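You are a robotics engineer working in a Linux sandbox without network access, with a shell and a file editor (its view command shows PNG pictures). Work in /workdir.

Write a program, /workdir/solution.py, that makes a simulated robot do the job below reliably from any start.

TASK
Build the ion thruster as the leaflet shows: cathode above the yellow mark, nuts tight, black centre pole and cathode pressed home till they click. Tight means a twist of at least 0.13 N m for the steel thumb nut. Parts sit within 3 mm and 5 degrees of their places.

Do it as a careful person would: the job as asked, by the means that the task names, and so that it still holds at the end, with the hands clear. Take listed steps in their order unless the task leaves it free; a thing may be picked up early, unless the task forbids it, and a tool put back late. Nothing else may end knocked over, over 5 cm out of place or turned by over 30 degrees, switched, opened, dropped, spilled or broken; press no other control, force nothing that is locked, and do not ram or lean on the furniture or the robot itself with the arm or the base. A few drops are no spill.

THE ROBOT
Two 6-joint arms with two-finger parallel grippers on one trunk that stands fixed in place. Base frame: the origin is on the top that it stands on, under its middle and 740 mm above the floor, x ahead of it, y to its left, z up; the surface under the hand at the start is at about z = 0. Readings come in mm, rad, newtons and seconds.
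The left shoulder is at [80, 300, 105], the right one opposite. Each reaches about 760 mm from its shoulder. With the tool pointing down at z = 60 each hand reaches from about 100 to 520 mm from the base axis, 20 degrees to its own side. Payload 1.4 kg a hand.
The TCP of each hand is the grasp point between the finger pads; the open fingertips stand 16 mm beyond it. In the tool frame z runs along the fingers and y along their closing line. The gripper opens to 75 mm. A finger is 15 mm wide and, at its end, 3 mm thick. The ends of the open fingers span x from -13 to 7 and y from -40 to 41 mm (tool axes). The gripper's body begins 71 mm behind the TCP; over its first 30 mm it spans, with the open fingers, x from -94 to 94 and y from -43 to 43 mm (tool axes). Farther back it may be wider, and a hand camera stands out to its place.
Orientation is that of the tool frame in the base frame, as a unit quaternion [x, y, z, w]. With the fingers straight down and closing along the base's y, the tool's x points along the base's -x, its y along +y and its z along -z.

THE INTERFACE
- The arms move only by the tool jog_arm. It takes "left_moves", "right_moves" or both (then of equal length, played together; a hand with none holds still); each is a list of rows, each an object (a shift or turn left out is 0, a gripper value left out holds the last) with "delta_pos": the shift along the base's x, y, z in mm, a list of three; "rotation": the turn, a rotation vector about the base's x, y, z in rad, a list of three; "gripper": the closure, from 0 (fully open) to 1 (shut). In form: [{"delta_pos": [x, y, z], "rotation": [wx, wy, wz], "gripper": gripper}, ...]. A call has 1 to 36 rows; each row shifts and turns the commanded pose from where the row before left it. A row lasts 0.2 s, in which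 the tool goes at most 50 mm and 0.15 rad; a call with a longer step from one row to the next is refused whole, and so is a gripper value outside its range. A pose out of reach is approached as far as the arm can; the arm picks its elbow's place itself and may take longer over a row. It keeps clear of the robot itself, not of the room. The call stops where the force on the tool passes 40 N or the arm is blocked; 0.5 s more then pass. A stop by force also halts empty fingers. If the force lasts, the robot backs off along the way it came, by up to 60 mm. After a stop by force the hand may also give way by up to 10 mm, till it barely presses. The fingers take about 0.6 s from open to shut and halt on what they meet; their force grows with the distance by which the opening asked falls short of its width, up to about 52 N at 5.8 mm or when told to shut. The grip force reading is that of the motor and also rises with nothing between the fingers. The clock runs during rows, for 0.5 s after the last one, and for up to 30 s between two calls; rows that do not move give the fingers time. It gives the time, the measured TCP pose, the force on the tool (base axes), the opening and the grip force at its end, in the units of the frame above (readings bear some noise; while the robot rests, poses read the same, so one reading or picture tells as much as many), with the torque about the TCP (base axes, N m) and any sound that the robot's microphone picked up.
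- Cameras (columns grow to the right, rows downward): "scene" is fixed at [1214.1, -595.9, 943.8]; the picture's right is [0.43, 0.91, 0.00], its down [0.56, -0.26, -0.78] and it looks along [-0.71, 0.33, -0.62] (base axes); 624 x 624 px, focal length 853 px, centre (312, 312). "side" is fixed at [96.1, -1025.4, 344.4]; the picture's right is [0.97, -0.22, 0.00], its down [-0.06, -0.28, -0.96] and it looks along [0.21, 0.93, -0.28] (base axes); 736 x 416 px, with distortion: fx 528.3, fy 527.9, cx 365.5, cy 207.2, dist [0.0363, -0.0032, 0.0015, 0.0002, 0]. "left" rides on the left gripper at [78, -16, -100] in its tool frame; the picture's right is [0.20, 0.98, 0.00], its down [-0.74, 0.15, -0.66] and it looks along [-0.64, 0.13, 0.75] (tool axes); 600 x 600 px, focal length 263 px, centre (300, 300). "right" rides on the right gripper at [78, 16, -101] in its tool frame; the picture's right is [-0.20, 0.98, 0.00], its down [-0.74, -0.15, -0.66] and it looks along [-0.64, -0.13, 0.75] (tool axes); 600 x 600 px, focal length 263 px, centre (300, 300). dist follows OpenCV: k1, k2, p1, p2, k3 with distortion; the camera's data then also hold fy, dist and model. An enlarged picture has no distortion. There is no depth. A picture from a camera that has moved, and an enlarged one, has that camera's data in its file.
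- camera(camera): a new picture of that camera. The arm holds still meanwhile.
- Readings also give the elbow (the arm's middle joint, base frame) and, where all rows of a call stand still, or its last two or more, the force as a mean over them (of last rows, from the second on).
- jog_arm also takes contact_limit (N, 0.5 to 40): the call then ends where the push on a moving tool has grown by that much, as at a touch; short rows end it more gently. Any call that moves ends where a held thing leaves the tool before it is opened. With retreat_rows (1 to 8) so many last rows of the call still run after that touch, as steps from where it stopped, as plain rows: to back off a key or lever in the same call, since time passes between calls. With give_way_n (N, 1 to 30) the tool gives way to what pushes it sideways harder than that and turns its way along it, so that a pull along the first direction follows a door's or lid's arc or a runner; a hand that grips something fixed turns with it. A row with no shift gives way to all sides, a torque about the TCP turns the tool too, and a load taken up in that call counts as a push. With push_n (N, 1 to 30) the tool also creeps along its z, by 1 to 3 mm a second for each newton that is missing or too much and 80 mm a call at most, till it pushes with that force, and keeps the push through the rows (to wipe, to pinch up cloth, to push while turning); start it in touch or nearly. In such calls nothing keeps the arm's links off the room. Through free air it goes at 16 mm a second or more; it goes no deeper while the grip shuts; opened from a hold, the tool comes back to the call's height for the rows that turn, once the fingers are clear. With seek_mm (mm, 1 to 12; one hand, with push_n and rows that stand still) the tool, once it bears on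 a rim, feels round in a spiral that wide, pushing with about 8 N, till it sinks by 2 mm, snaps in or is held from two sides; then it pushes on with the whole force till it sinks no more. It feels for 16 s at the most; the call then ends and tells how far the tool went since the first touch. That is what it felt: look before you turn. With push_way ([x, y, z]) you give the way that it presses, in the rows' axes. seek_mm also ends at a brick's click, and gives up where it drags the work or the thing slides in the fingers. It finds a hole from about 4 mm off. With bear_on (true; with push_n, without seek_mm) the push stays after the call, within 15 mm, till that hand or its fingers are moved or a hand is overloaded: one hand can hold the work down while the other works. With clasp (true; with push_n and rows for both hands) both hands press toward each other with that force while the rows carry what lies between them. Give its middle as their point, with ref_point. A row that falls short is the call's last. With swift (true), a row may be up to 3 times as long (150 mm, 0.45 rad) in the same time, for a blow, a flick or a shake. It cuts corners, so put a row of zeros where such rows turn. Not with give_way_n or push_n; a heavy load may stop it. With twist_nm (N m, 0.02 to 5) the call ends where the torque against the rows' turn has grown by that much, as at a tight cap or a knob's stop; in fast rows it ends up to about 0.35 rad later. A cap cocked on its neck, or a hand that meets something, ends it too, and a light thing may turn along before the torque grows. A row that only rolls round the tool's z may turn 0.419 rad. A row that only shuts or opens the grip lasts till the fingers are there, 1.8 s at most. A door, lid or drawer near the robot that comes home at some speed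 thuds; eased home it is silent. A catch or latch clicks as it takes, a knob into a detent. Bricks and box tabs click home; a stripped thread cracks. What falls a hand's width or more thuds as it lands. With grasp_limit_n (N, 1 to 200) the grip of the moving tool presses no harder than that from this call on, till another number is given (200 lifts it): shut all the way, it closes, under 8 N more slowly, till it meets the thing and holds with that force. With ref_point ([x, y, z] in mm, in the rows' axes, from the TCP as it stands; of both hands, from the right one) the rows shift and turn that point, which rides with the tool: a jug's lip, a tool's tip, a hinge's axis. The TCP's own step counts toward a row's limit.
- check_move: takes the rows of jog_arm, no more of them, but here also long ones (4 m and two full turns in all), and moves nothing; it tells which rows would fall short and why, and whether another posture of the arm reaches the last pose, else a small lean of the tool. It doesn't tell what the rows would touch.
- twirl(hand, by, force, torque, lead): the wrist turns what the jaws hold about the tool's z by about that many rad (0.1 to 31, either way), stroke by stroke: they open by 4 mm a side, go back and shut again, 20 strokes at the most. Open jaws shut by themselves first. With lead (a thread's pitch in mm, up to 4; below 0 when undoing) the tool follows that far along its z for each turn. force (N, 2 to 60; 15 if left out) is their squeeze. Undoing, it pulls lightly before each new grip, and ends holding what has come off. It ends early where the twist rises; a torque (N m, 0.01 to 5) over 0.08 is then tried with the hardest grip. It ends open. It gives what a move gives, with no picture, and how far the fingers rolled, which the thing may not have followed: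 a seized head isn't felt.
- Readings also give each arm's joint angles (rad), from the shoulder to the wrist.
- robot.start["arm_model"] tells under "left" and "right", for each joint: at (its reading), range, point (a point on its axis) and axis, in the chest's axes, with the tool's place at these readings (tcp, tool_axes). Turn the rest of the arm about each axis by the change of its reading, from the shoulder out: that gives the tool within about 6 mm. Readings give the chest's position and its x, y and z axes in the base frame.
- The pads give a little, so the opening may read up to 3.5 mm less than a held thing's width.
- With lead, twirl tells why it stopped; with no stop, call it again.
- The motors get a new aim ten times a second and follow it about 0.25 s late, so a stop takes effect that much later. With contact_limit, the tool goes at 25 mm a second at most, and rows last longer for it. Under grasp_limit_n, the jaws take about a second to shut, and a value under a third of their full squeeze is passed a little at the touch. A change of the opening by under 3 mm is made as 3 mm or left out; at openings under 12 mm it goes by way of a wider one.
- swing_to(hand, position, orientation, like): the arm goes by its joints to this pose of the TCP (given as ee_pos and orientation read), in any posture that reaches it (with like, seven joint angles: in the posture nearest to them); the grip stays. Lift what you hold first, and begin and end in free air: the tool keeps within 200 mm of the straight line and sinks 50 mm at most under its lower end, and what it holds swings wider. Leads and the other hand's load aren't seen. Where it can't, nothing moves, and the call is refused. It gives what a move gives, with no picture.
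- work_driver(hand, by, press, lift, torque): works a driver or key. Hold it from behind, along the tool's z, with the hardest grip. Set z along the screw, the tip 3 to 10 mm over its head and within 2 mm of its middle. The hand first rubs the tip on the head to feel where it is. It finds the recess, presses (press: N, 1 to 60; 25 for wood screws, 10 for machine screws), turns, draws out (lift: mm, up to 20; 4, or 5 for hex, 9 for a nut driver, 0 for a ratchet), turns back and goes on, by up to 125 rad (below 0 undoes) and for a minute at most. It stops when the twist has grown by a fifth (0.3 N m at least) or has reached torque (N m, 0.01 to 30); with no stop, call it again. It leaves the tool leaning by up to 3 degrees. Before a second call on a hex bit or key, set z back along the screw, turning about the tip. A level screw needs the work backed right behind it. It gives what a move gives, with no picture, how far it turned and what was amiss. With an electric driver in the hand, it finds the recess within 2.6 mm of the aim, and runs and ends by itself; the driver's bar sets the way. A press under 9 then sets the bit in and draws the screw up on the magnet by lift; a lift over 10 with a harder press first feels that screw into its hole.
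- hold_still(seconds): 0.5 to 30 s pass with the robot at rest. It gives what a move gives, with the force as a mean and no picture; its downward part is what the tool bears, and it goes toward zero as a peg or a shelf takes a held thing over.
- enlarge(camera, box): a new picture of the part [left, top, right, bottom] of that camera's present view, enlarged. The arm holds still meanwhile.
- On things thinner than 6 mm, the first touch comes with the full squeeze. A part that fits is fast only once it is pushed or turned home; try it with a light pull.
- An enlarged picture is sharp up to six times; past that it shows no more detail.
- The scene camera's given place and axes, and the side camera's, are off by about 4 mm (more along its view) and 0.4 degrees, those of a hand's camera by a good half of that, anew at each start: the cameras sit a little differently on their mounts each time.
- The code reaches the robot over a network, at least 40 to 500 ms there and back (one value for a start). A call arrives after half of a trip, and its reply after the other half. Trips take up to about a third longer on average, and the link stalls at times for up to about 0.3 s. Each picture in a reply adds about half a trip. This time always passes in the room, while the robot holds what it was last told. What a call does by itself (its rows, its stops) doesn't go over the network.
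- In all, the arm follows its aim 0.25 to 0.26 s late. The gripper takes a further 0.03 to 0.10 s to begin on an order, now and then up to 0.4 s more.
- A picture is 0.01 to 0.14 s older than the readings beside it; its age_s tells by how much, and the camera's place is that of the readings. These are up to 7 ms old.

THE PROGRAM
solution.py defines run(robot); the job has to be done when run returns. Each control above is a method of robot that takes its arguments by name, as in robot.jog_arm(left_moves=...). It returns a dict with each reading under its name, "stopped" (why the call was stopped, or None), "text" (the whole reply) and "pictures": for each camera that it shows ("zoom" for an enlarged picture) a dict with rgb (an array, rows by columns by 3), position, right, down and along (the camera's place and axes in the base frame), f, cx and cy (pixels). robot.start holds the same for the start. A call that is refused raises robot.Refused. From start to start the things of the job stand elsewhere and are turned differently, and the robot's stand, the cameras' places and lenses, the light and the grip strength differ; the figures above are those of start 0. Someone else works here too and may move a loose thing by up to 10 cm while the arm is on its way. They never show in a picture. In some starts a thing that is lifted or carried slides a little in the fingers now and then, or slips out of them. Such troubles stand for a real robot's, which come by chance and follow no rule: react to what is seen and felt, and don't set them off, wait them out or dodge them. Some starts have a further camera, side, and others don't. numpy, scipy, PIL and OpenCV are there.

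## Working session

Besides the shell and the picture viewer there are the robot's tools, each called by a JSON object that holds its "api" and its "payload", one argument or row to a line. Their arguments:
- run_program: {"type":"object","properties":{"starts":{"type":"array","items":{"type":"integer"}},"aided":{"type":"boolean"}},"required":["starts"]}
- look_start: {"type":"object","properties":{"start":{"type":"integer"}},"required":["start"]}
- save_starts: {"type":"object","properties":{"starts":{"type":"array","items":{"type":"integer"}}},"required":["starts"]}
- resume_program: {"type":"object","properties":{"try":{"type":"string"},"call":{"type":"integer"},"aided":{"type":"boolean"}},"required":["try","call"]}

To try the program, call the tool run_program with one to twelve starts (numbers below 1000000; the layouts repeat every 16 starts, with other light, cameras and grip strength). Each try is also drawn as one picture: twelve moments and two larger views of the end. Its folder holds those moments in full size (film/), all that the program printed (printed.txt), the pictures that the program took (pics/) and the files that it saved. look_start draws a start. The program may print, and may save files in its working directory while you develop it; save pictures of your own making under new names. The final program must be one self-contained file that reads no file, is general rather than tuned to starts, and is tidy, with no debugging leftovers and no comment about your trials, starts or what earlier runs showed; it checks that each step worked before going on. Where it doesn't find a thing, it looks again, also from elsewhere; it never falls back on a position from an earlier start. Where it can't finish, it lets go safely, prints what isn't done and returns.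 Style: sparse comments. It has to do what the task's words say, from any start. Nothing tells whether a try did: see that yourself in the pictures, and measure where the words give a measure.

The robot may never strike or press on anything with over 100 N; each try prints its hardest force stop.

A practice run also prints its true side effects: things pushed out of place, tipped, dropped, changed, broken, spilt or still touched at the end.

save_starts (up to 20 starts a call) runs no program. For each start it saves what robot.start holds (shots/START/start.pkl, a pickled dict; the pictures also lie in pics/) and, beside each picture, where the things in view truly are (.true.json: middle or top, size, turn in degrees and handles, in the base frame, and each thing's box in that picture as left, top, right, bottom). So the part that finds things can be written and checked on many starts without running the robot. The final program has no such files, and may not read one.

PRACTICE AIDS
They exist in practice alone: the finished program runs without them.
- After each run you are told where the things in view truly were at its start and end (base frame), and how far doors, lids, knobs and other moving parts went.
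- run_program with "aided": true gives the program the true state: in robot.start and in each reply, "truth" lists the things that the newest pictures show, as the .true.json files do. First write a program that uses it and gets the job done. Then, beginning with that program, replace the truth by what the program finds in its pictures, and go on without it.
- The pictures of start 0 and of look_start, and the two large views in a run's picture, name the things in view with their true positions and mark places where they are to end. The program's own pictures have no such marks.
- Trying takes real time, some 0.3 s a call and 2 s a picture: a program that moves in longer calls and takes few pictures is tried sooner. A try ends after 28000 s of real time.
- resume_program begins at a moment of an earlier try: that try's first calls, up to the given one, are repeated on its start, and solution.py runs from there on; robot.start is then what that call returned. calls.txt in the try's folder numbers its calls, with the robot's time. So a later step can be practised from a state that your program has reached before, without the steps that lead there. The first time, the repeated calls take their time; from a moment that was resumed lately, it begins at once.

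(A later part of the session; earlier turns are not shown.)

```bash
cd /workdir; cat src/d_arm.py; cat dev/full.py; cat build.sh; ls dev runs
```

```text
# ---------------------------------------------------------------- arms

SHOULDER, UPPER_ARM, FOREARM, FOREARM_BEND, WRIST_LINK = (20.0, 105.0), 264.0, 252.2, 0.2403, 74.0
WRIST = np.array([-44.0, 0.0, -166.3])  # in the tool frame
LOWEST = np.array([-2.2, -1.5, 0.42, -1.536, -1.536, -2.059])
HIGHEST = np.array([2.2, 2.0, 3.0, 1.536, 1.536, 2.059])
SQUEEZE = 50
TYPICAL = np.array([0.0, 0.45, 1.45, 1.25, 0.0, 0.0])

# What the readings don't know of an arm: joint offsets, sag, the places of base and tool, and play.
OFFSETS, SAG, BASE, TOOL, PLAY, DRIFT = slice(0, 6), slice(6, 10), slice(10, 16), slice(16, 22), slice(22, 28), slice(28, 31)
DOUBT = np.r_[np.array([1, 1.5, 1.5, 4, 3, 3]) * DEG, np.full(4, 0.8 * DEG), 6, 6, 6, np.full(3, 0.4 * DEG),
              1.5, 1.5, 1.5, np.full(3, 0.6 * DEG), np.array([0.08, 0.04, 0.04, 0.08, 0.08, 0.1]) * DEG, 0.3, 0.3, 0.3]


def linkage(q):
    """Shoulder, elbow, wrist joint and wrist centre about the arm's base. q is azimuth, three pitches, tilt, roll."""
    out = vector(np.cos(q[..., 0]), np.sin(q[..., 0]), 0)
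    points = [SHOULDER[0] * out + SHOULDER[1] * UP]
    pitches = np.moveaxis(np.cumsum(q[..., 1:4], -1) - [0, FOREARM_BEND, 0], -1, 0)[..., None]
    for length, a in zip((UPPER_ARM, FOREARM, WRIST_LINK), pitches):
        points.append(points[-1] + length * (np.sin(a) * out + np.cos(a) * UP))
    return points


def forward(q):
    R = (yaw(q[..., 0]) @ pitch(q[..., 1:4].sum(-1) - np.pi) @ roll(-q[..., 4]) @ yaw(-q[..., 5]) @ DOWN)[..., :3, :3]
    return frame(R, linkage(q)[3] - R @ WRIST)


def backward(T):
    """The joints for tool poses about the arm's base; out of reach, the elbow is past its limit."""
    centre = T[..., :3, 3] + T[..., :3, :3] @ WRIST
    azimuth = heading(centre)
    M = yaw(-azimuth) @ T @ DOWN
    hand = np.pi + np.arctan2(M[..., 0, 2], M[..., 2, 2])
    r = norm(centre[..., :2], axis=-1) - SHOULDER[0] - WRIST_LINK * np.sin(hand)
    z = centre[..., 2] - SHOULDER[1] - WRIST_LINK * np.cos(hand)
    bend = np.arccos(np.clip((r * r + z * z - UPPER_ARM ** 2 - FOREARM ** 2) / (2 * UPPER_ARM * FOREARM), -1, 1))
    shoulder = np.arctan2(r, z) - np.arctan2(FOREARM * np.sin(bend), UPPER_ARM + FOREARM * np.cos(bend))
    elbow = bend + FOREARM_BEND
    return vector(azimuth, shoulder, elbow, hand - shoulder - elbow, np.arcsin(M[..., 1, 2].clip(-1, 1)),
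                  -np.arctan2(M[..., 1, 0], M[..., 1, 1]))


def margin(q):
    """How far the joints are from their limits; the last bend of the elbow adds little reach."""
    return np.minimum((q - LOWEST) * [1, 1, 0.3, 1, 1, 1], HIGHEST - q).min(-1)


def bending(q, errors):
    """True joint angles less read ones."""
    weight = (forward(q) @ [-35, 0, -120, 1])[..., :3]
    levers = [(yaw(-q[..., 0])[..., :3, :3] @ (weight - p)[..., None])[..., 0] / 300 for p in linkage(q)]
    sag = errors[..., SAG] * vector(levers[0][..., 0], levers[1][..., 0], levers[2][..., 0], levers[3][..., 1])
    return errors[..., OFFSETS] + errors[..., PLAY] + sag @ np.eye(4, 6, 1)


class Belief:
    """A Kalman filter over the errors of both arms and the fixture's x, y and turn."""

    def __init__(self):
        self.x = np.zeros(2 * len(DOUBT) + 3)
        self.P = np.diag(np.r_[DOUBT, DOUBT, 1, 1, 1] ** 2)

    def rates(self, pose_of, x):
        poses = pose_of(x + 1e-4 * np.eye(len(x) + 1, len(x), -1))
        return poses[0], offset(inv(poses[0]) @ poses[1:]).T / 1e-4

    def doubt(self, pose_of):
        H = self.rates(pose_of, self.x)[1]
        return H @ self.P @ H.T

    def update(self, pose_of, measured, info, noise):
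        x = self.x
        for _ in range(3):
            expected, H = self.rates(pose_of, x)
            gain = self.P @ H.T @ np.linalg.solve(np.eye(6) + info @ (H @ self.P @ H.T + noise), info)
            x = self.x + gain @ (offset(inv(expected) @ measured) + H @ (x - self.x))
        P = self.P - gain @ H @ self.P
        self.x, self.P = x, (P + P.T) / 2

    def fade(self, which, keep, sigma):
        self.x[which] *= keep
        self.P[which] *= keep
        self.P[:, which] *= keep
        self.P[which, which] += (1 - keep ** 2) * sigma ** 2


class Arm:
    """Poses going in and out are true ones, as far as the belief knows; read and q are in the robot's terms."""

    def __init__(self, robot, side, belief):
        self.robot, self.side, self.belief = robot, side, belief
        self.outward = 1 if side == "left" else -1
        self.errors = np.arange(len(DOUBT)) + len(DOUBT) * (side == "right")
        foot = np.add(robot.start["arm_model"][side]["point"][0], robot.start["chest position"])
        self.base = shift(foot[0], foot[1], 0)
        self.held, self.hold, self.heard = None, None, []
        self.take(robot.start)
        self.lens = Picture(robot.start["pictures"][side])
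        self.given_mount = self.mount = inv(self.read) @ self.lens.pose

    def take(self, reply):
        self.reply = reply
        self.read = frame(Rotation.from_quat(reply[self.side + "_orientation"]).as_matrix(), reply[self.side + "_ee_pos"])
        self.gap, self.force = reply[self.side + "_finger_gap"], np.array(reply[self.side + "_force"])
        self.q = backward(inv(self.base) @ self.read)
        self.twist = reply[self.side + "_ft_torque"][2]
        self.heard += str(reply.get("heard") or "").replace(",", " ").split()

    def true_base(self, errors):
        moved = forward(TYPICAL + bending(TYPICAL, errors) - errors[..., PLAY]) - forward(TYPICAL)
        return self.base @ frame(p=errors[..., DRIFT] - moved[..., :3, 3]) @ nudge(errors[..., BASE])

    def tool_at(self, q, x=None):
        errors = (self.belief.x if x is None else x)[..., self.errors]
        return self.true_base(errors) @ forward(q + bending(q, errors)) @ nudge(errors[..., TOOL])

    @property
    def tool(self):
        return self.tool_at(self.q)

    def joints(self, tool):
        errors = self.belief.x[self.errors]
        q = backward(inv(self.true_base(errors)) @ tool @ inv(nudge(errors[TOOL])))
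        return q - bending(q - errors[OFFSETS], errors)

    def margin(self, q):
        return np.minimum(margin(q), margin(q + self.belief.x[self.errors][OFFSETS]) + 0.02)

    def picture(self, box=None):
        if box is None:
            data = self.robot.camera(camera=self.side)["pictures"][self.side]
        else:
            data = self.robot.enlarge(camera=self.side, box=[int(v) for v in box])["pictures"]["zoom"]
        pic = Picture(data)
        pic.arm, pic.gap, pic.q = self, self.gap, backward(inv(self.base) @ pic.pose @ inv(self.given_mount))
        return self.posed(pic)

    def posed(self, pic):
        pic.tool = self.tool_at(pic.q)
        pic.pose, pic.hand = pic.tool @ self.mount, gripper(pic.tool, pic.gap)
        return pic

    def view(self, P, q=None, blockers=()):
        """Which of the points the hand camera has in view, past the hand."""
        self.lens.q, self.lens.gap = (self.q, self.gap) if q is None else (q, OPENING)
        return self.posed(self.lens).sees(P, blockers)

    def zoom(self, points, rim=8.0):
        """An enlarged picture that takes in the points, with rim mm to spare."""
        Q = apply(inv(self.tool @ self.mount), points)
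        size, depth = len(self.lens.rgb), np.maximum(Q[:, 2:], 20)
        uv = np.vstack([(Q[:, :2] + d) / depth for d in (rim, -rim)]) * self.lens.f + self.lens.centre
        lo, hi = uv.min(0).clip(0, size), uv.max(0).clip(0, size)
        half = int(np.clip((hi - lo).max(), size / 6, size) / 2)
        middle = np.clip((lo + hi) // 2, half, size - half)
        return self.picture([*(middle - half), *(middle + half)])

    def jog(self, rows, **options):
        """Plays the rows; tells whether they ran to their end."""
        before = self.q
        for i in range(0, len(rows), 36):
            self.take(self.robot.jog_arm(**{self.side + "_moves": rows[i:i + 36]}, **options))
            if self.reply["stopped"]:
                break
        keep = 0.9 * np.exp(-np.abs(self.q - before).sum() / 0.6)
        self.belief.fade(self.errors[PLAY.start:], keep, DOUBT[PLAY.start:])
        if self.held and self.gap < self.held.kind.width - 6:
            self.held.pose, part, self.held = self.tool @ self.hold, self.held, None
            raise Lost(part)
        return not self.reply["stopped"]

    def rows(self, postures, step, swing):
        rows, last = [], self.read
        for T in self.base @ forward(np.array(postures)):
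            move, spin = T[:3, 3] - last[:3, 3], offset(T @ inv(last))[3:]
            n = int(1 + max(norm(move) / step, norm(spin) / swing))
            rows += [{"delta_pos": (move / n).tolist(), "rotation": (spin / n).tolist()}] * n
            last = T
        return rows

    def follow(self, postures, step=35.0, within=4.0, **options):
        """Goes through the postures and makes up for what the soft joints lag at the end."""
        for _ in range(4):
            if not self.jog(self.rows(postures, step, 0.3 if options.get("swift") else 0.13), **options):
                return False
            postures = postures[-1:]
            lag = offset(inv(self.read) @ self.base @ forward(postures[0]))
            if max(norm(lag[:3]), 40 * norm(lag[3:])) < within:
                break
        return True

    def move(self, *tools, step=12.0, within=2.0, **options):
        """Goes straight through the poses."""
        postures = self.joints(np.array(tools))
        if self.margin(postures).min() < -0.01:
            raise Trouble("a pose is out of reach")
        return self.follow(postures, step, within, **options)

    def rise(self, height):
        """Goes straight up, as far as it can, till the fingertips and their load are at that height."""
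        low = (self.tool @ [0, 0, TIP, 1])[2]
        if self.held:
            low = min(low, apply(self.tool @ self.hold, self.held.shape.corners)[:, 2].min())
        way = self.joints(shift(0, 0, np.arange(5, max(6, height - low), 5)) @ self.tool)
        way = way[np.cumprod(self.margin(way) > 0.02) > 0]
        if len(way) > 1:
            self.follow(way)

    def open(self, gap):
        self.held = None
        self.jog([{"gripper": float(np.clip(1 - gap / OPENING, 0, 1))}])

    def shut(self):
        self.jog([{"gripper": 1.0}], grasp_limit_n=SQUEEZE)
def run(robot):
    try:
        if STATE: b = restore(robot, STATE)
        else:
            b = Builder(Recorder(robot)); b.done = 0; b.survey(); save(b, 'survey')
        for step, seat in list(b.steps())[b.done:]:
            b.persist(step, seat); b.done += 1
            save(b, f's{b.done}')
        for arm in b.arms: b.park(arm)
        print('DONE')
    except Exception:
        note(_tb.format_exc()); print(_tb.format_exc()[-120:])
#!/bin/bash
# ./build.sh        final program;  ./build.sh dev [extra.py] [state.bin]   with the hooks (and an experiment)
cd /workdir
cat src/*.py > solution.py
if [ "$1" = dev ]; then cat dev/hooks.py >> solution.py; [ -n "$3" ] && echo "STATE = '$(base64 -w0 $3)'" >> solution.py; [ -n "$2" ] && cat "$2" >> solution.py; fi
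python -c "import ast;ast.parse(open('/workdir/solution.py').read())" && wc -lc solution.py
dev:
R.pkl
V.pkl
V2.pkl
V3.pkl
V_centre pole.pkl
V_thumb nut.pkl
Vc.pkl
axes.pkl
ba0.py
bias.py
cath.py
cath2.py
cdet.py
cmp.py
coildim.py
core0.py
dbg.sh
det.py
det2.py
det3.py
det4.py
dim5.py
drop.py
e
e1.py
e2.py
e3.py
e4.py
ed.py
err1.py
err2.py
err3.py
err4.py
exp1.py
exp2.py
exp3.py
exp4.py
exp5.py
exp_base.py
fing1.py
fing2.py
fing3.py
fixdim.py
fixdim2.py
fixdim3.py
flp.py
full.py
hooks.py
ins.py
jit.py
kin0.py
lay.py
lib.py
nutdim.py
off.py
ov.py
partdim.py
partdim2.py
partdim3.py
partdim4.py
pl.py
prof.py
show.py
sim.py
surv.py
surv2.py
surv3.py
t.py
tr.sh
tum.py
why.py
why2.py

runs:
002_start3
003_start3
004_start3
005_start3
006_start3
007_start0
008_start0
008_start1
008_start11
008_start12
008_start2
008_start4
008_start6
008_start7
009_start7
010_start0
011_start0
012_start0
013_start0
014_start0
015_start0
016_start0
017_start0
018_start0
019_start0
020_start1
020_start2
020_start3
021_start1
021_start10
021_start11
021_start12
021_start15
021_start2
021_start4
021_start5
021_start6
021_start7
021_start8
021_start9
022_start0
022_start11
022_start13
022_start14
022_start15
022_start3
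022_start4
022_start5
022_start8
022_start9
023_start0
023_start1
023_start11
023_start12
023_start2
023_start4
023_start6
023_start9
```

```bash
cd /workdir; cat src/c_vision.py src/b_shapes.py
```

```text
# ---------------------------------------------------------------- pictures

JOLTS = 0.7 * np.random.default_rng(0).normal(size=(24, 6))


def coppery(colour):
    r, g, b = np.moveaxis(colour, -1, 0)
    return (r - g > 0.6 * (g - b)) & (r - b > 0.25 * r + 4)


class Picture:
    def __init__(self, data):
        self.rgb, self.f = data["rgb"], data["f"]
        self.centre = np.array([data["cx"], data["cy"]]) - 0.5
        axes = np.array([data["right"], data["down"], data["along"]]).T
        self.pose = frame(Rotation.from_matrix(axes).as_matrix(), data["position"])
        self.soft = cv2.GaussianBlur(self.rgb.astype(np.float32), (0, 0), 0.8)
        self.grain = max(1.4, 2.6 * float(np.median(np.abs(self.soft[2::4] - self.soft[1:-1:4]))))
        wound = cv2.morphologyEx(coppery(self.soft).astype(np.float32), cv2.MORPH_CLOSE, np.ones((3, 3)))
        self.plain = 1 - cv2.erode(wound, np.ones((5, 5)))  # the turns of a winding are no edges
        self.hand, self.fields = [], {}

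    @property
    def eye(self):
        return self.pose[:3, 3]

    @cached_property
    def shrunk(self):
        cx, cy = (self.centre + 0.5) / 2
        right, down, along = np.eye(3)
        return Picture(dict(rgb=cv2.resize(self.rgb, None, fx=0.5, fy=0.5, interpolation=cv2.INTER_AREA), f=self.f / 2, cx=cx, cy=cy,
                            right=right, down=down, along=along, position=self.eye))

    def half(self):
        self.shrunk.pose, self.shrunk.hand, self.shrunk.grain = self.pose, self.hand, 2 * self.grain
        return self.shrunk

    @cached_property
    def free(self):
        """1 where the hand doesn't cover the view."""
        mask = np.ones(self.rgb.shape[:2], np.float32)
        for body in self.hand:
            for solid in body.shape.solids:
                P = apply(body.pose, solid.points(8.0))
                uv = self.project(P[apply(inv(self.pose), P)[:, 2] > 8])
                if len(uv):
                    cv2.fillConvexPoly(mask, cv2.convexHull(uv.round().astype(np.int32)), 0.0)
        return cv2.erode(mask, np.ones((5, 5)))

    def project(self, P):
        Q = apply(inv(self.pose), P)
        return Q[..., :2] / np.maximum(Q[..., 2:], 1.0) * self.f + self.centre

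    def tangents(self, P, D):
        uv = self.project(P)
        return uv, unit(self.project(P + 0.1 * D) - uv)

    def on_level(self, uv, z):
        ray = np.concatenate([(uv - self.centre) / self.f, np.ones_like(uv[..., :1])], -1) @ self.pose[:3, :3].T
        return self.eye + ray * (z - self.eye[2]) / np.minimum(ray[..., 2:], -1e-3)

    def inside(self, uv, rim=4):
        return np.all((uv > rim) & (uv < np.array(self.rgb.shape[1::-1]) - 1 - rim), axis=-1)

    def sees(self, P, blockers=(), grow=1.0):
        seen = self.inside(self.project(P))
        for b in [*self.hand, *blockers]:
            if seen.any():
                seen[seen] = ~b.hides(P[seen], self.eye, grow)
        return seen

    def colours(self, P):
        return sample(self.soft, self.project(P))

    def field(self, blur):
        if blur not in self.fields:
            self.fields[blur] = cv2.GaussianBlur(self.sharp_edges, (0, 0), blur / 2) * (1 + blur) / 2
        return self.fields[blur]

    @cached_property
    def sharp_edges(self):
        return direction_field(1.5 * (self.soft - cv2.GaussianBlur(self.soft, (0, 0), 2)), self.plain, self.grain, 1)


def sample(image, uv):
    flat = uv.reshape(-1, uv.shape[-2] if uv.ndim > 1 else 1, 2).astype(np.float32)
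    rows = [cv2.remap(image, flat[i:i + 30000], None, cv2.INTER_LINEAR, borderMode=cv2.BORDER_REPLICATE)
            for i in range(0, len(flat), 30000)]
    return np.concatenate(rows).reshape(uv.shape[:-1] + image.shape[2:])


def direction_field(image, weight, grain, blur):
    """Edge directions as doubled angles, of about unit length on a clear edge."""
    image = cv2.GaussianBlur(image, (0, 0), blur / 2)
    gx, gy = (cv2.Sobel(image, cv2.CV_32F, *d, scale=1 / 8) * weight[..., None] for d in ((1, 0), (0, 1)))
    xx, yy, xy = (gx * gx).mean(2), (gy * gy).mean(2), (gx * gy).mean(2)
    energy = xx + yy
    floor = (1.5 * grain) ** 2 / max(1.0, blur) + 0.25 * cv2.dilate(energy, np.ones((1 + 2 * int(blur + 1),) * 2))
    return cv2.GaussianBlur(np.dstack([yy - xx, -2 * xy]) / (energy + floor)[..., None], (0, 0), blur / 2)


def support(pic, uv, t, blur):
    """How well the picture's edges run along the tangents t at the points uv."""
    g = sample(pic.field(blur), uv)
    return (g[..., 0] * (t[..., 0] ** 2 - t[..., 1] ** 2) + g[..., 1] * 2 * t[..., 0] * t[..., 1]) * pic.inside(uv)


def peaks(score, size, least, most):
    rows, cols = np.nonzero((score >= cv2.dilate(score, np.ones((size, size)))) & (score > least))
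    order = np.argsort(-score[rows, cols])[:most]
    return rows[order], cols[order]


def edges_across(pic, uv, t, reach):
    """Offsets and strengths of the strongest edges on the normal through each point."""
    n = np.c_[t[:, 1], -t[:, 0]]
    s = np.arange(-reach - 1.5, reach + 1.6, 0.5)
    across = uv[:, None] + s[:, None] * n[:, None]
    strips = np.array([sample(pic.soft, across + k * t[:, None]) for k in (-1.5, 0, 1.5)])
    mean = strips.mean(0)
    g = np.sqrt(((mean[:, 2:] - mean[:, :-2]) ** 2).mean(2))
    along = np.sqrt(((strips[2] - strips[0]) ** 2).mean(2))[:, 2:-2] / 3
    a, b, c = g[:, :-2], g[:, 1:-1], g[:, 2:]
    peak = (b > a) & (b >= c) & (b > pic.grain) & (along < 0.5 * b) & (sample(pic.plain, across[:, 2:-2]) > 0.5)
    at = s[2:-2] + 0.25 * (a - c) / np.minimum(a - 2 * b + c, -1e-6)
    best = np.argsort(-b * peak, axis=1)[:, :5]
    strength = np.take_along_axis(b * peak, best, 1)
    return np.where(strength > 0, np.take_along_axis(at, best, 1), 1e3), strength


def visible_edges(pic, body, blockers, framed=True):
    P, D = body.shape.outline(apply(inv(body.pose), pic.eye))
    W = apply(body.pose, P)
    seen = (pic.sees(W, blockers) if framed else True) & ~body.hides(W, pic.eye, -0.15)
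    return P[seen], D[seen]


def image_rates(pic, pose, P, n):
    """Pixels along n that the body's points P move per mm and rad of the body, in its own axes."""
    M = inv(pic.pose) @ pose
    Q = apply(M, P)
    g = (np.c_[n, -(n * Q[:, :2]).sum(1) / Q[:, 2]] * pic.f / Q[:, 2:]) @ M[:3, :3]
    return np.c_[g, np.cross(P, g)]


class Fit:
    def __init__(self, pose, info=None, score=0.0, count=0):
        self.pose, self.info, self.score, self.count = pose, info, score, count

    @property
    def evidence(self):
        return self.count * max(0.0, self.score - 0.58)


def settle(pic, body, start, cov, blockers, width):
    """Slides the body's edges onto the picture's, from the pose start, with the body's pose as the prior."""
    if width > 4:
        start, width = settle(pic.half(), body, start, cov, blockers, width / 2).pose, 2.5
    pose, prior = start, inv(cov)
    for wide, narrow in ((width, width / 2), (width / 2, 1.0), (1.2, 0.6)):
        P, D = visible_edges(pic, Body(body.shape, pose), blockers)
        if len(P) < 12:
            return Fit(body.pose)
        uv, t = pic.tangents(apply(pose, P), D @ pose[:3, :3].T)
        at, strength = edges_across(pic, uv, t, np.ceil(2.5 * wide))
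        J = image_rates(pic, pose, P, np.c_[t[:, 1], -t[:, 0]])
        away, e = offset(inv(body.pose) @ pose), np.zeros(6)
        trust = np.sqrt(strength / (strength.max(1, keepdims=True) + 3 * pic.grain))
        for sigma in np.geomspace(wide, narrow, 8):
            r = at - (J @ e)[:, None]
            w = trust * np.exp(-0.5 * (r / sigma) ** 2)
            w *= min(1.0, 60 / len(P)) / (w.sum(1, keepdims=True) + 0.1) / (0.8 * sigma) ** 2
            info = J.T @ (J * w.sum(1, keepdims=True))
            e += np.linalg.solve(info + prior, J.T @ (w * r).sum(1) - prior @ (away + e))
        pose = pose @ nudge(e)
    hits = np.abs(at - (J @ e)[:, None]).min(1) < max(1.1, 0.17 * pic.f / (inv(pic.pose) @ pose)[2, 3])
    return Fit(pose, info, hits.mean(), len(P))


def fit(pic, body, cov, blockers=(), tries=3):
    """The pose near the body's, within cov, at which its edges best match the picture."""
    P, D = visible_edges(pic, body, blockers)
    if len(P) < 12:
        return Fit(body.pose)
    uv, t = pic.tangents(apply(body.pose, P), D @ body.pose[:3, :3].T)
    J = np.array([image_rates(pic, body.pose, P, np.tile(n, (len(P), 1))) for n in np.eye(2)])
    mean = J.mean(1)
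    sway = mean @ cov @ mean.T
    reach = min(90.0, 3 * np.sqrt(np.linalg.eigvalsh(sway)[1]) + 2)
    gain = cov @ mean.T @ inv(sway + 0.1 * np.eye(2))
    rest = J - mean[:, None]
    width = np.clip(np.sqrt(np.einsum("kni,ij,knj->", rest, cov - gain @ mean @ cov, rest) / len(P)), 2.0, 16.0)
    blur = 2 if max(width, reach / 12) < 3 else 4 if width < 7 else 8
    steps = np.arange(-reach, reach + 1, blur / 2)
    grid = np.stack(np.meshgrid(steps, steps), -1)
    few = slice(None, None, 1 + len(P) // 150)
    score = support(pic, uv[few] + grid[..., None, :], t[few], blur).mean(-1)
    score *= np.exp(-0.02 * ((grid @ inv(sway + 4 * np.eye(2))) * grid).sum(-1))
    starts = [grid[r, c] for r, c in zip(*peaks(score.astype(np.float32), 5, 0.6 * score.max(), tries))]
    fits = [settle(pic, body, body.pose @ nudge(gain @ s), cov, blockers, width) for s in starts]
    best = max(fits, key=lambda f: f.score, default=Fit(body.pose))
    for jolt in JOLTS[:6 * (tries - 1)]:  # edges that lie close together mislead
        if 0.3 < best.score < 0.85:
            start = best.pose @ nudge((np.eye(6) - 0.75 * gain @ mean) @ np.linalg.cholesky(cov) @ jolt)
            best = max(best, settle(pic, body, start, cov, blockers, min(width, 4.0)), key=lambda f: f.score)
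    return best


# ---------------------------------------------------------------- the things and the hand

POSTS = [(38.0 * i, 38.0 * j) for i, j in CORNERS]
DECK, POST_TOP, PLATE_TOP, STUD_TOP, BORE_X, TRAY_FLOOR = 38.0, 82.0, 86.0, 100.0, 39.5, 4.0


def fixture_shape():
    """The yellow mark lies toward +x."""
    posts = POSTS + [(0, 0)]
    pins = [Cylinder(2.5, 84, 96, *p) for p in POSTS] + [Cylinder(3, 83, 89)]
    base = Hull([(x * i, y * j, z) for x, y, z in ((84.5, 69.5, 0), (84.5, 69.5, 9.7), (83, 68, 12)) for i, j in CORNERS])
    solids = [base, box(-49.3, 49.3, -49.3, 49.3, 30, 37.4), Cylinder(3, 82, 89), *(Cylinder(2.5, 82, 98, *p) for p in POSTS),
              *(Cylinder(5, 32, 80.5, *p) for p in posts)]
    edges = [rectangle(-84.5, 84.5, -69.5, 69.5, 9.7, 4), rectangle(-49.3, 49.3, -49.3, 49.3, 37.4, 3),
             rectangle(56.1, 82, -16, 16, 12, 2), rectangle(-39, 39, -67, -57, 12, 4), circle(2, 90.1),
             *(circle(r, 14.2, 75 * i, 60 * j) for r in (4.3, 2.1) for i, j in CORNERS),
             *(circle(1.2, STUD_TOP, *p) for p in POSTS), *(circle(3.5, POST_TOP, *p) for p in posts)]
    return Shape(solids, edges, flanks=pins + [Cylinder(5, 40, 79, *p) for p in posts], step=3)


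def bevel(r, z, size, out, up=1):
    return [(r, z - up * size, out, up), (r - out * size, z, 0, up)]


def both_ends(rims, height):
    return rims + [(r, height - z, out, -up) for r, z, out, up in rims]


def coil_shape(r, h):
    rims = both_ends([(r - 0.3, h, 0, 0), (r, h - 1.75, 1, 0), *bevel(5.3, h, 1.03, -1)], h)
    return Shape([Tube(r - 0.25, 6.4, 0, h)], rims=rims, flanks=[Cylinder(r - 0.25, 3, h - 3)], step=1.2)


def channel_shape():
    rims = [bevel(r, 48, 0.8, out)[0] for r, out in ((28, 1), (24.9, -1), (15, 1), (11.9, -1))]
    rims += [(28, 0.5, 1, 0), (27.4, 0, 0, -1), (12.4, 0, 0, -1)]
    return Shape([Tube(28, 24.8, 0, 47), Tube(14.8, 11.8, 0, 47)], rims=rims, flanks=[Cylinder(28, 2, 46)], step=2)


def ring_shape():
    rims = both_ends([*bevel(24.5, 18, 1, 1), *bevel(15.6, 18, 1, -1)], 18)
    return Shape([Tube(24.5, 16.6, 1, 17), Tube(23.5, 16.6, 0, 18)], rims=rims, flanks=[Cylinder(24.5, 2, 16)], step=2)


def pole_shape():
    rims = [(11.5, 14.8, 1, 0.3), (10.3, 16, 0, 0), (11.5, 0.5, 1, -0.3), (11, 0, 0, -1), *bevel(3.2, 0, 1, -1, -1)]
    solids = [Tube(11.5, 4.4, 0.6, 14.8), Tube(11, 4.4, 0, 8), Cylinder(10.3, 8, 16)]
    return Shape(solids, rims=rims, flanks=[Cylinder(11.5, 2, 14)], step=0.8)


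def nut_shape():
    rims = [(8.2, 16, 0, 0), (8.65, 6.55, 0, 0), (5.45, 5.7, 1, -1), (5.45, 0.1, 0, 0), *bevel(2.75, 16, 0.45, -1), *bevel(2.75, 0, 0.9, -1, -1)]
    solids = [Cylinder(8.55, 6.6, 15.2), Tube(8.2, 3.3, 5.8, 16), Tube(5.4, 3.8, 0.1, 7)]
    return Shape(solids, rims=rims, flanks=[Cylinder(8.9, 7, 14), Cylinder(5.45, 0.5, 5.6)], step=0.7)


def plate_shape():
    """The brass block lies toward +x."""
    sides = [line((*a, z), (*b, z), 3) for z in (0, 4) for s in (48, -48) for a, b in (((s, -44), (s, 44)), ((-44, s), (44, s)))]
    block = [rectangle(31, 47.9, -9.9, 9.9, 23.9, 1), circle(5.3, 24, BORE_X, step=1),
             *(line((x, y, 6), (x, y, 22)) for x in (31, 47.9) for y in (-9.9, 9.9))]
    holes = [circle(28.5, 4, step=3), *(circle(2.9, 4, *p, step=1) for p in POSTS)]
    return Shape([box(-48, 48, -48, 48, 0, 4), box(31, 47.9, -9.9, 9.9, 0, 23.9)], sides + block + holes)


def cathode_shape():
    """The thin end is at z = 0."""
    rims = [(3.6, 0, 0, -1), (5.05, 1.4, 1, 0), (8, 16, 1, 0), (8, 22, 1, 0), (7.05, 49.5, 1, 0), (4.55, 52, 0, 1)]
    flanks = [Cylinder(5.05, 2, 15), Cylinder(8, 16.3, 21.7), Cylinder(7.05, 23, 49)]
    return Shape([Cylinder(5, 1.4, 16), Cylinder(8, 16, 22), Cylinder(7, 22, 49.4), Cylinder(3.5, 0, 52)],
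                 rims=rims, flanks=flanks, step=0.8)


def tray_shape():
    walls = [box(-125, 125, s * 118, s * 125, 0, 12) for s in (1, -1)] + [box(s * 118, s * 125, -125, 125, 0, 12) for s in (1, -1)]
    return Shape([box(-125, 125, -125, 125, 0, TRAY_FLOOR), *walls], grid=20)


class Kind:
    """circles are the radii that show on its top; it is gripped across width, at one of the heights in grips."""

    def __init__(self, name, count, shape, height, circles, width, grips, reversible=False):
        self.name, self.count, self.shape, self.height = name, count, shape, height
        self.circles, self.width, self.grips, self.reversible = circles, width, grips, reversible
        self.flip = shift(0, 0, height) @ roll(np.pi)


FIXTURE, TRAY = fixture_shape(), tray_shape()
KNURL = [line(p, p + 8 * UP, 2.0) for p in circle(8.9, 7, step=2.5)[0]]
SMALL_COIL = Kind("small coil", 1, coil_shape(11.5, 38), 38, (11.5, 5.5), 23, (27, 34), reversible=True)
LARGE_COIL = Kind("large coil", 4, coil_shape(14, 44), 44, (14, 5.5), 28, (31, 39), reversible=True)
CHANNEL = Kind("ceramic channel", 1, channel_shape(), 48, (28, 25, 15, 12), 56, (40, 26, 10))
RING = Kind("anode ring", 1, ring_shape(), 18, (24, 16), 49, (13, 15), reversible=True)
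POLE = Kind("centre pole", 1, pole_shape(), 16, (11,), 23, (11.5, 13.5, 4))
PLATE = Kind("pole plate", 1, plate_shape(), 4, (28.5,), 17, (12, 18))
NUT = Kind("thumb nut", 4, nut_shape(), 16, (8.2, 3), 18, (11, 13, 8))
CATHODE = Kind("cathode", 1, cathode_shape(), 52, (), 14, (39, 45, 31))
HOLDER = Kind("cathode holder", 1, Shape([Cylinder(18.3, 0, 4.5), Cylinder(10, 0, 23)], flanks=[Cylinder(10, 6, 23)], step=1.5,
                                         rims=[(18.3, 4.9, 0, 1), (18.3, 0, 1, 0), (10, 24, 0, 1), (5.55, 24, 0, 1), (10, 4.9, 1, 0)]),
              24, (10, 5.5), 20, ())
KINDS = (PLATE, CHANNEL, RING, LARGE_COIL, SMALL_COIL, HOLDER, CATHODE, NUT, POLE)

OPENING, TIP, PAD = 75.1, 16.0, 12.0
FINGER_PROFILE = ((TIP, -5, 3), (-11, -30, 7.5), (-36, -66, 18.5), (-56, -96, 36))  # z, back x, thickness


def finger_shape(side):
    corners = [[(x, side * y, z) for x in (6.3, back) for y in (0, thick)] for z, back, thick in FINGER_PROFILE]
    return Shape([Hull(a + b) for a, b in zip(corners, corners[1:])] + [box(-92, 7, 0, side * 38, -72, -56)])


FINGERS = {side: finger_shape(side) for side in (1, -1)}
PALM = Shape([box(-94, 7, -50, 50, -84, -60), box(-76, -12, -32, 32, -200, -80)], grid=7)
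CAMERA = Shape([box(-12, 70, -12, 12, -112, -88), box(62, 104, -36, 36, -122, -80)], grid=7)


def gripper(tool, gap):
    return [Body(FINGERS[s], tool @ shift(0, s * gap / 2, 0)) for s in (1, -1)] + [Body(PALM, tool)]


def finger_outline(gap, eye):
    """The sharp edges of the fingers that a hand camera at eye has against the background."""
    edges = []
    for s in (1, -1):
        ends = [((5.59, 3.18, 14), (5.77, 6.11, -3)), ((6.13, 8.77, -15), (6.25, 17.06, -35)), ((5.5, 0.5, TIP), (5.5, 2.5, TIP))]
        if s * eye[1] < gap / 2 - 3:
            ends += [((-8.99, -0.11, 12), (-29.5, 0.71, -11)), ((3.5, 0.1, TIP), (-3.5, 0.1, TIP))]
        edges += [line(*((x, s * (gap / 2 + w), z) for x, w, z in pair), 0.7) for pair in ends]
    return Shape([Cylinder(1, -90, -89)], edges)
```

```bash
cd /workdir; cat dev/hooks.py dev/off.py dev/pl.py dev/bias.py dev/dbg.sh dev/tr.sh dev/ov.py; grep -n "class Trouble" -A12 src/a_geometry.py
```

```text
# ================================================================ DEV HOOKS
import pickle as _pk, time as _time, os as _os, sys as _sys, traceback as _tb, base64 as _b64, zlib as _zl, io as _io
np.set_printoptions(precision=2, suppress=True, linewidth=220)
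_D = open('debug.txt', 'w'); _R = None; _T0 = _time.time()
def note(*a): print(f'[{_R.n if _R else 0} {_time.time() - _T0:.0f}s]', *a, file=_D, flush=True)
def _o(T): return offset(T) * [1, 1, 1, 57.3, 57.3, 57.3]


class Recorder:
    def __init__(self, robot, n=0):
        global _R
        _R = self
        self._r, self.start, self.Refused, self.n, self.shots = robot, robot.start, robot.Refused, n, 0
        self._f = open('log.pkl', 'wb')
        self._put('start', {}, robot.start)

    def _put(self, name, args, reply):
        slim = dict(reply)
        slim['pictures'] = {k: {a: b for a, b in v.items() if a != 'rgb'} for k, v in reply.get('pictures', {}).items()}
        _pk.dump((self.n, name, args, slim), self._f); self._f.flush()

    def __getattr__(self, name):
        def call(**args):
            self.n += 1
            try: reply = getattr(self._r, name)(**args)
            except self.Refused as e:
                note('REFUSED', name, e); raise
            self._put(name, args, reply)
            if name not in ('camera', 'enlarge'):
                side = args.get('hand') or ('left' if 'left_moves' in args else 'right')
                extra = {k: v for k, v in reply.items() if not k.startswith(('left_', 'right_', 'chest')) and k not in ('text', 'time_s', 'pictures', 'truth') and v and 'allow' not in k}
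                if 'stopped' in extra: extra['stopped'] = extra['stopped'].replace('; the commanded pose is now the measured one', '').replace('stopped in ', '')[:90]
                opts = {k: (len(v) if k.endswith('moves') else v) for k, v in args.items()}
                note('   ', name, opts, np.array(reply[side + '_ee_pos']), 'F', np.array(reply[side + '_force']), 'M', np.array(reply[side + '_ft_torque']), 'gap', reply[side + '_finger_gap'], reply[side + '_grasp_force'], extra or '')
            return reply
        return call


_SHAPES = {id(k.shape): k.name for k in KINDS}
_fit0, _pic0 = fit, Arm.picture
_os.makedirs('ov', exist_ok=True)
def _picture(self, box=None):
    pic = _pic0(self, box); pic.n = _R.n; return pic
Arm.picture = _picture
def fit(pic, body, cov, blockers=(), tries=3):
    f = _fit0(pic, body, cov, blockers, tries)
    up = [_sys._getframe(i).f_code.co_name.replace('close_match', 'inspect') for i in (1, 2)]
    if 'adopt' not in up and up[0] != 'find_thruster' and '<listcomp>' not in up:
        name = _SHAPES.get(id(body.shape), 'thruster' if isinstance(body.shape, Group) else 'fingers')
        if 'recheck' not in up or f.score < SURE: note('  fit', up[1], up[0], name, f'{f.score:.2f}/{f.count}', _o(inv(body.pose) @ f.pose), 'at', f.pose[:3, 3].round(1), f'f={pic.f:.0f}')
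        if 'recheck' not in up:
            if not hasattr(pic, 'ov'): pic.ov = pic.rgb.copy()
            P, D = visible_edges(pic, Body(body.shape, f.pose), blockers)
            if len(P) > 2:
                uv, t = pic.tangents(apply(f.pose, P), D @ f.pose[:3, :3].T); at, _ = edges_across(pic, uv, t, 3)
                for q, o in zip(uv, np.abs(at).min(1)): cv2.circle(pic.ov, tuple(np.round(q).astype(int)), 1, (0, 255, 0) if o < 1.1 else (255, 0, 0), -1)
            cv2.putText(pic.ov, str(pic.n), (5, 25), 0, 0.8, (255, 255, 0), 2)
            cv2.imwrite(f'ov_{pic.n:04d}.jpg', pic.ov[..., ::-1])
    return f


def _show(v):
    if isinstance(v, Arm): return v.side
    if isinstance(v, Part): return f'{v.kind.name}@{v.middle.round()}'
    if isinstance(v, Seat): return f'seat {v.kind.name}{v.local[:3, 3]}'
    if isinstance(v, Kind): return v.name
    if isinstance(v, Site): return f'site{v.poses[0, :3, 3].round()}'
    if isinstance(v, Option): return 'opt(' + ' '.join(f'{k}={_show(x)}' for k, x in v.__dict__.items() if k not in ('pose', 'tool', 'grips')) + ')'
    if isinstance(v, np.ndarray) and v.shape == (4, 4): return str(_o(v).round(1))
    if isinstance(v, (list, tuple)): return '[' + ', '.join(_show(x) for x in v[:16]) + ']'
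    if isinstance(v, (float, np.floating)): return f'{v:.2f}'
    if callable(v) or isinstance(v, Picture): return '.'
    return str(v)
def _trace(cls, *names):
    for name in names:
        def wrap(f, name=name):
            def g(self, *a, **k):
                note(name, *map(_show, a))
                try: r = f(self, *a, **k)
                except Trouble as e:
                    note(name, 'TROUBLE', e); raise
                if r is not None: note(name, '->', _show(r))
                return r
            return g
        if hasattr(cls, name): setattr(cls, name, wrap(getattr(cls, name)))
_scan0 = World.scan
def _scan(self, pic):
    old, t = list(self.loose), _time.time(); _scan0(self, pic)
    note(f'scan {_time.time() - t:.1f}s', '+', [f'{_show(p)} {p.score:.2f}' for p in self.loose if p not in old], '-', [_show(p) for p in old if p not in self.loose])
World.scan = _scan
_adopt0 = World.adopt
def _adopt(self, pic, kind, g):
    old = list(self.loose); _adopt0(self, pic, kind, g)
    if pic.f > 270: note('tile', pic.n, kind.name, [f'{_show(p)} {p.score:.2f} tilt {angle(p.pose[:3, 2], UP) / DEG:.0f}' for p in self.loose if p not in old])
World.adopt = _adopt
_trace(Builder, *[n for c in (Handler, Builder) for n in c.__dict__ if not n.startswith('_') and n not in ('travel', 'cross', 'lookout', 'site', 'rests', 'sight', 'stance', 'park', 'steps', 'persist', 'descend', 'let_go')])
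_trace(World, 'find_thruster'); _trace(Wrench, 'stroke'); _trace(Fitting, 'insert')
_look0 = Fitting.look
def _look(self):
    r = _look0(self); note('MISS', r, self.miss * [1, 1, 1, 57, 57, 57]); return r
Fitting.look = _look

_GLOBALS = {n: v for n, v in globals().items() if isinstance(v, (Kind, Shape))}
_GLOBALS.update({'shape ' + k.name: k.shape for k in KINDS}); _GLOBALS.update({f'seat{i}': s for i, s in enumerate(SEATS)})
class _P(_pk.Pickler):
    def persistent_id(self, o):
        if isinstance(o, Recorder): return 'robot'
        if isinstance(o, Picture): return 'lens'
        if isinstance(o, (Kind, Shape, Seat)): return next((n for n, v in _GLOBALS.items() if v is o), None)
    def reducer_override(self, o):
        return (eval, (o.__name__,)) if False else NotImplemented
def save(b, tag):
    _sys.modules.setdefault(__name__, type(_sys)(__name__)).__dict__.update({k: v for k, v in globals().items() if isinstance(v, type)})
    f = _io.BytesIO(); _P(f).dump((_R.n, b, [(s.part, s.clicked) for s in SEATS])); open(f'state_{_R.n}_{tag}.bin', 'wb').write(_zl.compress(f.getvalue())); note('SAVED', _R.n, tag)
def restore(robot, blob):
    r = Recorder(robot)
    class U(_pk.Unpickler):
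        def persistent_load(self, n):
            if n == 'robot': return r
            if n == 'lens': return Picture(dict(rgb=np.zeros((600, 600, 3), np.uint8), f=263.1, cx=300, cy=300, right=[1, 0, 0], down=[0, 1, 0], along=[0, 0, 1], position=[0, 0, 0]))
            return _GLOBALS[n]
        def find_class(self, module, name):
            return globals()[name] if not module.startswith(('numpy', 'scipy', 'builtins', 'copyreg')) else super().find_class(module, name)
    r.n, b, seats = U(_io.BytesIO(_zl.decompress(_b64.b64decode(blob)))).load()
    for s, v in zip(SEATS, seats): s.part, s.clicked = v
    return b
STATE = None
# offline tools: restore a saved state
from lib import *
import os
_c=os.getcwd();os.makedirs('/tmp/off',exist_ok=True);os.chdir('/tmp/off')
exec(open('/workdir/dev/hooks.py').read())
os.chdir(_c)
def note(*a):
    if VERB: print(*a)
VERB=False
class Dummy:
    start={'pictures':{}};Refused=Exception
def state(path):
    c=os.getcwd();p=sorted(glob.glob('/workdir/runs/'+path),key=lambda p:int(p.split('/')[-1].split('_')[1]))[-1];os.chdir('/tmp/off');b=restore(Dummy(),_b64.b64encode(open(p,'rb').read()));os.chdir(c);return b
NAME={'small coil':SMALL_COIL,'large coil':LARGE_COIL,'ceramic channel':CHANNEL,'anode ring':RING,'centre pole':POLE,'pole plate':PLATE,'steel thumb nut':NUT,'hollow cathode':CATHODE,'cathode holder':HOLDER}
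def flat(t): return [t] if isinstance(t, dict) and 'centre' in t else [x for v in (t.values() if isinstance(t, dict) else t) for x in flat(v)] if isinstance(t, (dict, list)) else []
def shot(b,e):
    arm=next(a for a in b.arms if a.side==e[2]['camera']);pic=Picture(list(with_rgb(e)['pictures'].values())[0]);pic.n=e[0]
    pic.arm,pic.gap,pic.q=arm,OPENING,backward(inv(arm.base)@pic.pose@inv(arm.given_mount));return arm.posed(pic)
def zooms(run):
    return [(int(n),eval(t)) for n,t in re.findall(r'\[(\d+) \d+s\] ZOOM (.*)',open(f'/workdir/runs/{run}/debug.txt').read())]
fit=_fit0
from off import *
import lay
RUNS={int(p.split('start')[1]):p[14:] for p in sorted(glob.glob('/workdir/runs/02[01]*')+glob.glob('/workdir/runs/01[0-9]_start0')) if glob.glob(p+'/state*survey*')}
def upto(s,kind):
    b=state(RUNS[s]+'/state*survey*');w=b.world;w.astray={}
    for seat in SEATS:
        if seat.kind is kind: return b,seat
        for p in w.spare(seat.kind)[:1]: w.loose.remove(p)
        w.built.append(Part(seat.kind,inv(w.origin())@seat.pose(w)))
def say(b,part,goal):
    t=time.time();o=b.plan(part,goal)
    if not o: return f'NONE take={bool(serve(b.arms,grips_of(part.kind,True),[b.site(part)]))} {time.time()-t:.0f}s'
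    way=serve([o.arm],o.grips,[b.site(part),o.goal])
    return f"{o.cost:.1f} {o.arm.side} {'direct' if o.goal is goal else 'rest%d'%round(angle(o.goal.poses[0,:3,2],UP)/DEG)} lean {angle(way.grip[:3,2],-UP)/DEG:.0f} slant {angle(way.stance.tool[:3,2],-UP)/DEG:.0f} {time.time()-t:.0f}s"
if __name__=='__main__':
    for s in sorted(RUNS):
        try: b,seat=upto(s,CATHODE)
        except Exception as e: print(s,e);continue
        for p in b.world.spare(CATHODE): print(s,p.middle,say(b,p,seat.site(b.world)))
import re,glob,sys,numpy as np,collections
np.set_printoptions(precision=2,suppress=True)
num=lambda s:[float(x) for x in re.findall(r'-?\d+\.\d*',s)]
H=collections.defaultdict(list);Z=collections.defaultdict(list);E=collections.defaultdict(list)
for d in sorted(glob.glob(f'/workdir/runs/{sys.argv[1]}*')):
    L=open(d+'/debug.txt').read().split('\n');fresh=False
    for i,l in enumerate(L):
        if 'fit inspect match' in l: last=l
        if 'grasp_limit_n' in l and 'contact_limit' in L[i-1]:
            k=last.split('match ')[1].split(' 0.')[0].split(' 1.')[0];v=num(last.split('match')[1]);fresh=True;Z[k].append([v[0],v[9]])
        if 'fit bring check_hold' in l and fresh:
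            k=l.split('check_hold ')[1].split(' 0.')[0].split(' 1.')[0];H[k].append(num(l.split('check_hold')[1])[:7]);fresh=False
        if 'fit g examine' in l:
            k=l.split('examine ')[1].split(' 0.')[0].split(' 1.')[0];v=num(l.split('examine')[1])
            if v[0]>.5: E[k].append(v[:4]+[v[9]])
for k in H: print(k,len(H[k]),'hold',np.median(H[k],0),'sd',np.std(H[k],0)[1:4],'| z',np.median(Z[k],0),'| exam',np.median(E[k],0) if E[k] else '')
print(np.array(sorted(e[4] for e in E['thumb nut'])))
#!/bin/bash
# dbg.sh run from to
f=$(ls -d /workdir/runs/$1*|head -1)/debug.txt
awk -v a=${2:-0} -v b=${3:-99999} '/^\[[0-9]+ /{n=substr($1,2)+0} n>=a&&n<=b&&/^\[[0-9]+ /' $f | sed -E 's/ \{"(left|right) joints allow[^}]*\}//; s/_moves//; s/jog_arm //; s/ +/ /g; s/\[ /[/g; s/ \]/]/g; s/'"'"'//g' | cut -c1-${4:-250}
#!/bin/bash
# tr.sh RUN : troubles and sounds per start
for d in $(ls -dv /workdir/runs/$1*); do echo "== $(basename $d) $(grep SAVED $d/debug.txt | tail -1 | cut -d' ' -f1-5)"; grep -E "(mount|press|tighten|survey|recover) TROUBLE|'heard'" $d/debug.txt | sed -E "s/ +(jog_arm|hold_still).*'heard': '([a-z, ]*)'.*/ heard \2/; s/ TROUBLE//; s/ [0-9]+s\]/]/" | cut -c1-${2:-80} | tr '\n' ';'; echo; done
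import sys,glob,cv2,numpy as np
run=glob.glob(f'/workdir/runs/{sys.argv[1]}*')[0];ims=[]
for n in sys.argv[2:]:
    if n.startswith('f'): im=cv2.imread(sorted(glob.glob(f'{run}/film/*'))[int(n[1:])])
    else: im=cv2.imread(f'{run}/ov_{int(n):04d}.jpg')
    if im is not None: ims.append(cv2.resize(im,(600,600)) if im.shape[:2]!=(600,600) else im)
k=min(3,len(ims));out=np.zeros((600*((len(ims)+k-1)//k),600*k,3),np.uint8)
for i,im in enumerate(ims): out[i//k*600:i//k*600+600,i%k*600:i%k*600+600]=im
cv2.imwrite('/workdir/pics/a.png',out)
17:class Trouble(Exception):
18-    """A step did not work."""
19-
20-
21-class Lost(Trouble):
22-    def __init__(self, part):
23-        super().__init__(f"the {part.kind.name} slipped out of the fingers")
24-        self.part = part
25-
26-
27-# ---------------------------------------------------------------- geometry
28-
29-def frame(R=np.eye(3), p=(0, 0, 0)):
```

```bash
cd /workdir; python dev/bias.py 021; python dev/bias.py 023; dev/tr.sh 023 70
```

```text
small coil 11 hold [ 0.87  0.46  0.02 -0.12  0.02 -0.03  0.  ] sd [0.41 0.14 0.39] | z [0.94 4.15] | exam [ 0.88  0.07 -0.08  0.04 38.  ]
ceramic channel 11 hold [ 0.89  0.12 -0.01  0.08 -0.01 -0.03  0.  ] sd [0.51 0.06 0.4 ] | z [0.9 4.1] | exam [ 0.9   0.07 -0.07 -0.07 37.9 ]
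anode ring 11 hold [ 0.94  0.11 -0.06  0.13 -0.02 -0.05  0.  ] sd [0.28 0.05 0.38] | z [0.94 4.  ] | exam [ 0.84  0.06  0.18 -0.59 41.4 ]
centre pole 10 hold [ 0.91  0.19 -0.2  -0.07 -0.09  0.01  0.01] sd [0.51 0.04 0.36] | z [0.89 3.5 ] | exam [ 0.8  -0.16  0.55 -1.23 82.3 ]
large coil 38 hold [ 0.87  0.17  0.06 -0.12  0.11  0.   -0.02] sd [0.52 0.13 0.45] | z [0.91 3.8 ] | exam [ 0.88  0.01 -0.07 -0.07 37.95]
pole plate 11 hold [ 0.94 -0.04 -0.14 -0.01  0.02  0.06  0.  ] sd [0.04 0.41 1.03] | z [0.96 4.5 ] | exam [ 0.94  0.09 -0.1  -0.11 81.9 ]
thumb nut 41 hold [ 0.74  2.23 -0.38 -1.25  0.04 -1.32  0.  ] sd [0.86 0.29 0.65] | z [0.71 3.7 ] | exam [ 0.78 -0.06  0.37 -0.23 89.5 ]
[85.2 85.3 85.6 85.7 85.8 85.9 86.2 88.9 89.5 89.6 89.8 89.8 89.9 90.1
 97.4 97.5 97.7]
small coil 8 hold [ 0.87 -0.09 -0.07 -0.03 -0.07  0.09  0.02] sd [0.62 0.11 0.47] | z [0.9  4.05] | exam [ 0.91  0.12 -0.01  0.08 38.1 ]
ceramic channel 8 hold [ 0.89  0.26 -0.04 -0.08 -0.07 -0.03  0.01] sd [0.26 0.08 0.18] | z [0.9 4.2] | exam [ 0.91  0.26 -0.27  0.15 38.15]
anode ring 8 hold [ 0.94 -0.07 -0.04  0.01  0.01 -0.09  0.  ] sd [0.34 0.05 0.27] | z [0.95 4.1 ] | exam [ 0.88 -0.28  0.03 -0.7  41.3 ]
centre pole 7 hold [ 0.94 -0.19 -0.15  0.05 -0.12 -0.06  0.01] sd [0.15 0.05 0.27] | z [0.95 4.  ] | exam [ 0.82 -0.04  0.64 -1.3  82.2 ]
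large coil 27 hold [ 0.86  0.27 -0.01 -0.22  0.01  0.03  0.  ] sd [0.58 0.18 0.44] | z [0.9 3.8] | exam [ 0.88  0.03 -0.07  0.06 38.05]
pole plate 8 hold [ 0.95 -0.03 -0.07  0.03  0.06  0.05  0.01] sd [0.03 0.17 0.27] | z [0.97 4.5 ] | exam [ 0.95  0.17 -0.24 -0.04 82.  ]
thumb nut 24 hold [ 0.9   0.62  0.13 -0.23  0.04 -0.23 -0.01] sd [0.53 0.1  0.37] | z [0.86 4.55] | exam [ 0.82  0.01 -0.29  1.14 87.95]
cathode 5 hold [ 0.88  0.27 -0.06 -0.08  0.11  0.46 -0.03] sd [0.73 0.21 0.91] | z [ 0.92 13.1 ] | exam [ 0.88  0.14  0.65 -0.15 91.35]
[86.4 86.5 86.6 86.7 86.7 86.7 86.7 86.8 86.9 86.9 87.  87.  87.1 87.1
 87.1 87.2 87.2 87.3 87.3 87.4 87.5 87.6 87.6 87.8 87.9 88.  90.3 90.4
 90.5 90.6 90.6 90.6 90.9 90.9 91.  91.1 91.1 91.2 91.2 91.3 91.3 91.4
 91.4 91.5 91.6 91.6 91.7 91.8 91.9 92.3]
== 023_start0 [222 440s] SAVED 222 s6
[197] heard snap;[255] mount the large coil is not in its place;[273] mount the large coil slipped out of the fingers;[275] mount the arm was stopped on its way;[277] mount the arm was stopped on its way;[279] mount the arm was stopped on its way;[281] mount the arm was stopped on its way;
== 023_start1 [714 1363s] SAVED 714 s18
[193] heard snap;[299] mount the pole plate was not gripped;[303] heard thud;[719] mount the cathode can't be reached;[719] mount the cathode can't be reached;[719] mount the cathode can't be reached;[719] mount the cathode can't be reached;[719] mount the cathode can't be reached;[719] mount the cathode can't be reached;
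== 023_start2 [749 1477s] SAVED 749 s20
[198] heard snap;[431] tighten a nut is not tight;[747] heard snap;
== 023_start4 [733 1415s] SAVED 733 s20
[192] heard snap;[230] mount the large coil slipped out of the fingers;[731] heard snap;
== 023_start6 [713 1532s] SAVED 713 s18
[235] heard snap;[735] mount the cathode is not where it was;[754] mount the cathode is not where it was;[773] mount the cathode is not where it was;[792] mount the cathode is not where it was;[811] mount the cathode is not where it was;[830] mount the cathode is not where it was;
== 023_start9 [728 1412s] SAVED 728 s20
[222] heard snap;[726] heard snap;
== 023_start11 [714 1536s] SAVED 714 s20
[165] mount the centre pole slipped out of the fingers;[202] heard snap;[416] tighten a nut is not tight;[712] heard snap;
== 023_start12 [152 317s] SAVED 152 s3
[164] mount the centre pole slipped out of the fingers;[164] mount the centre pole can't be reached;[164] mount the centre pole can't be reached;[164] mount the centre pole can't be reached;[164] mount the centre pole can't be reached;[164] mount the centre pole can't be reached;
```

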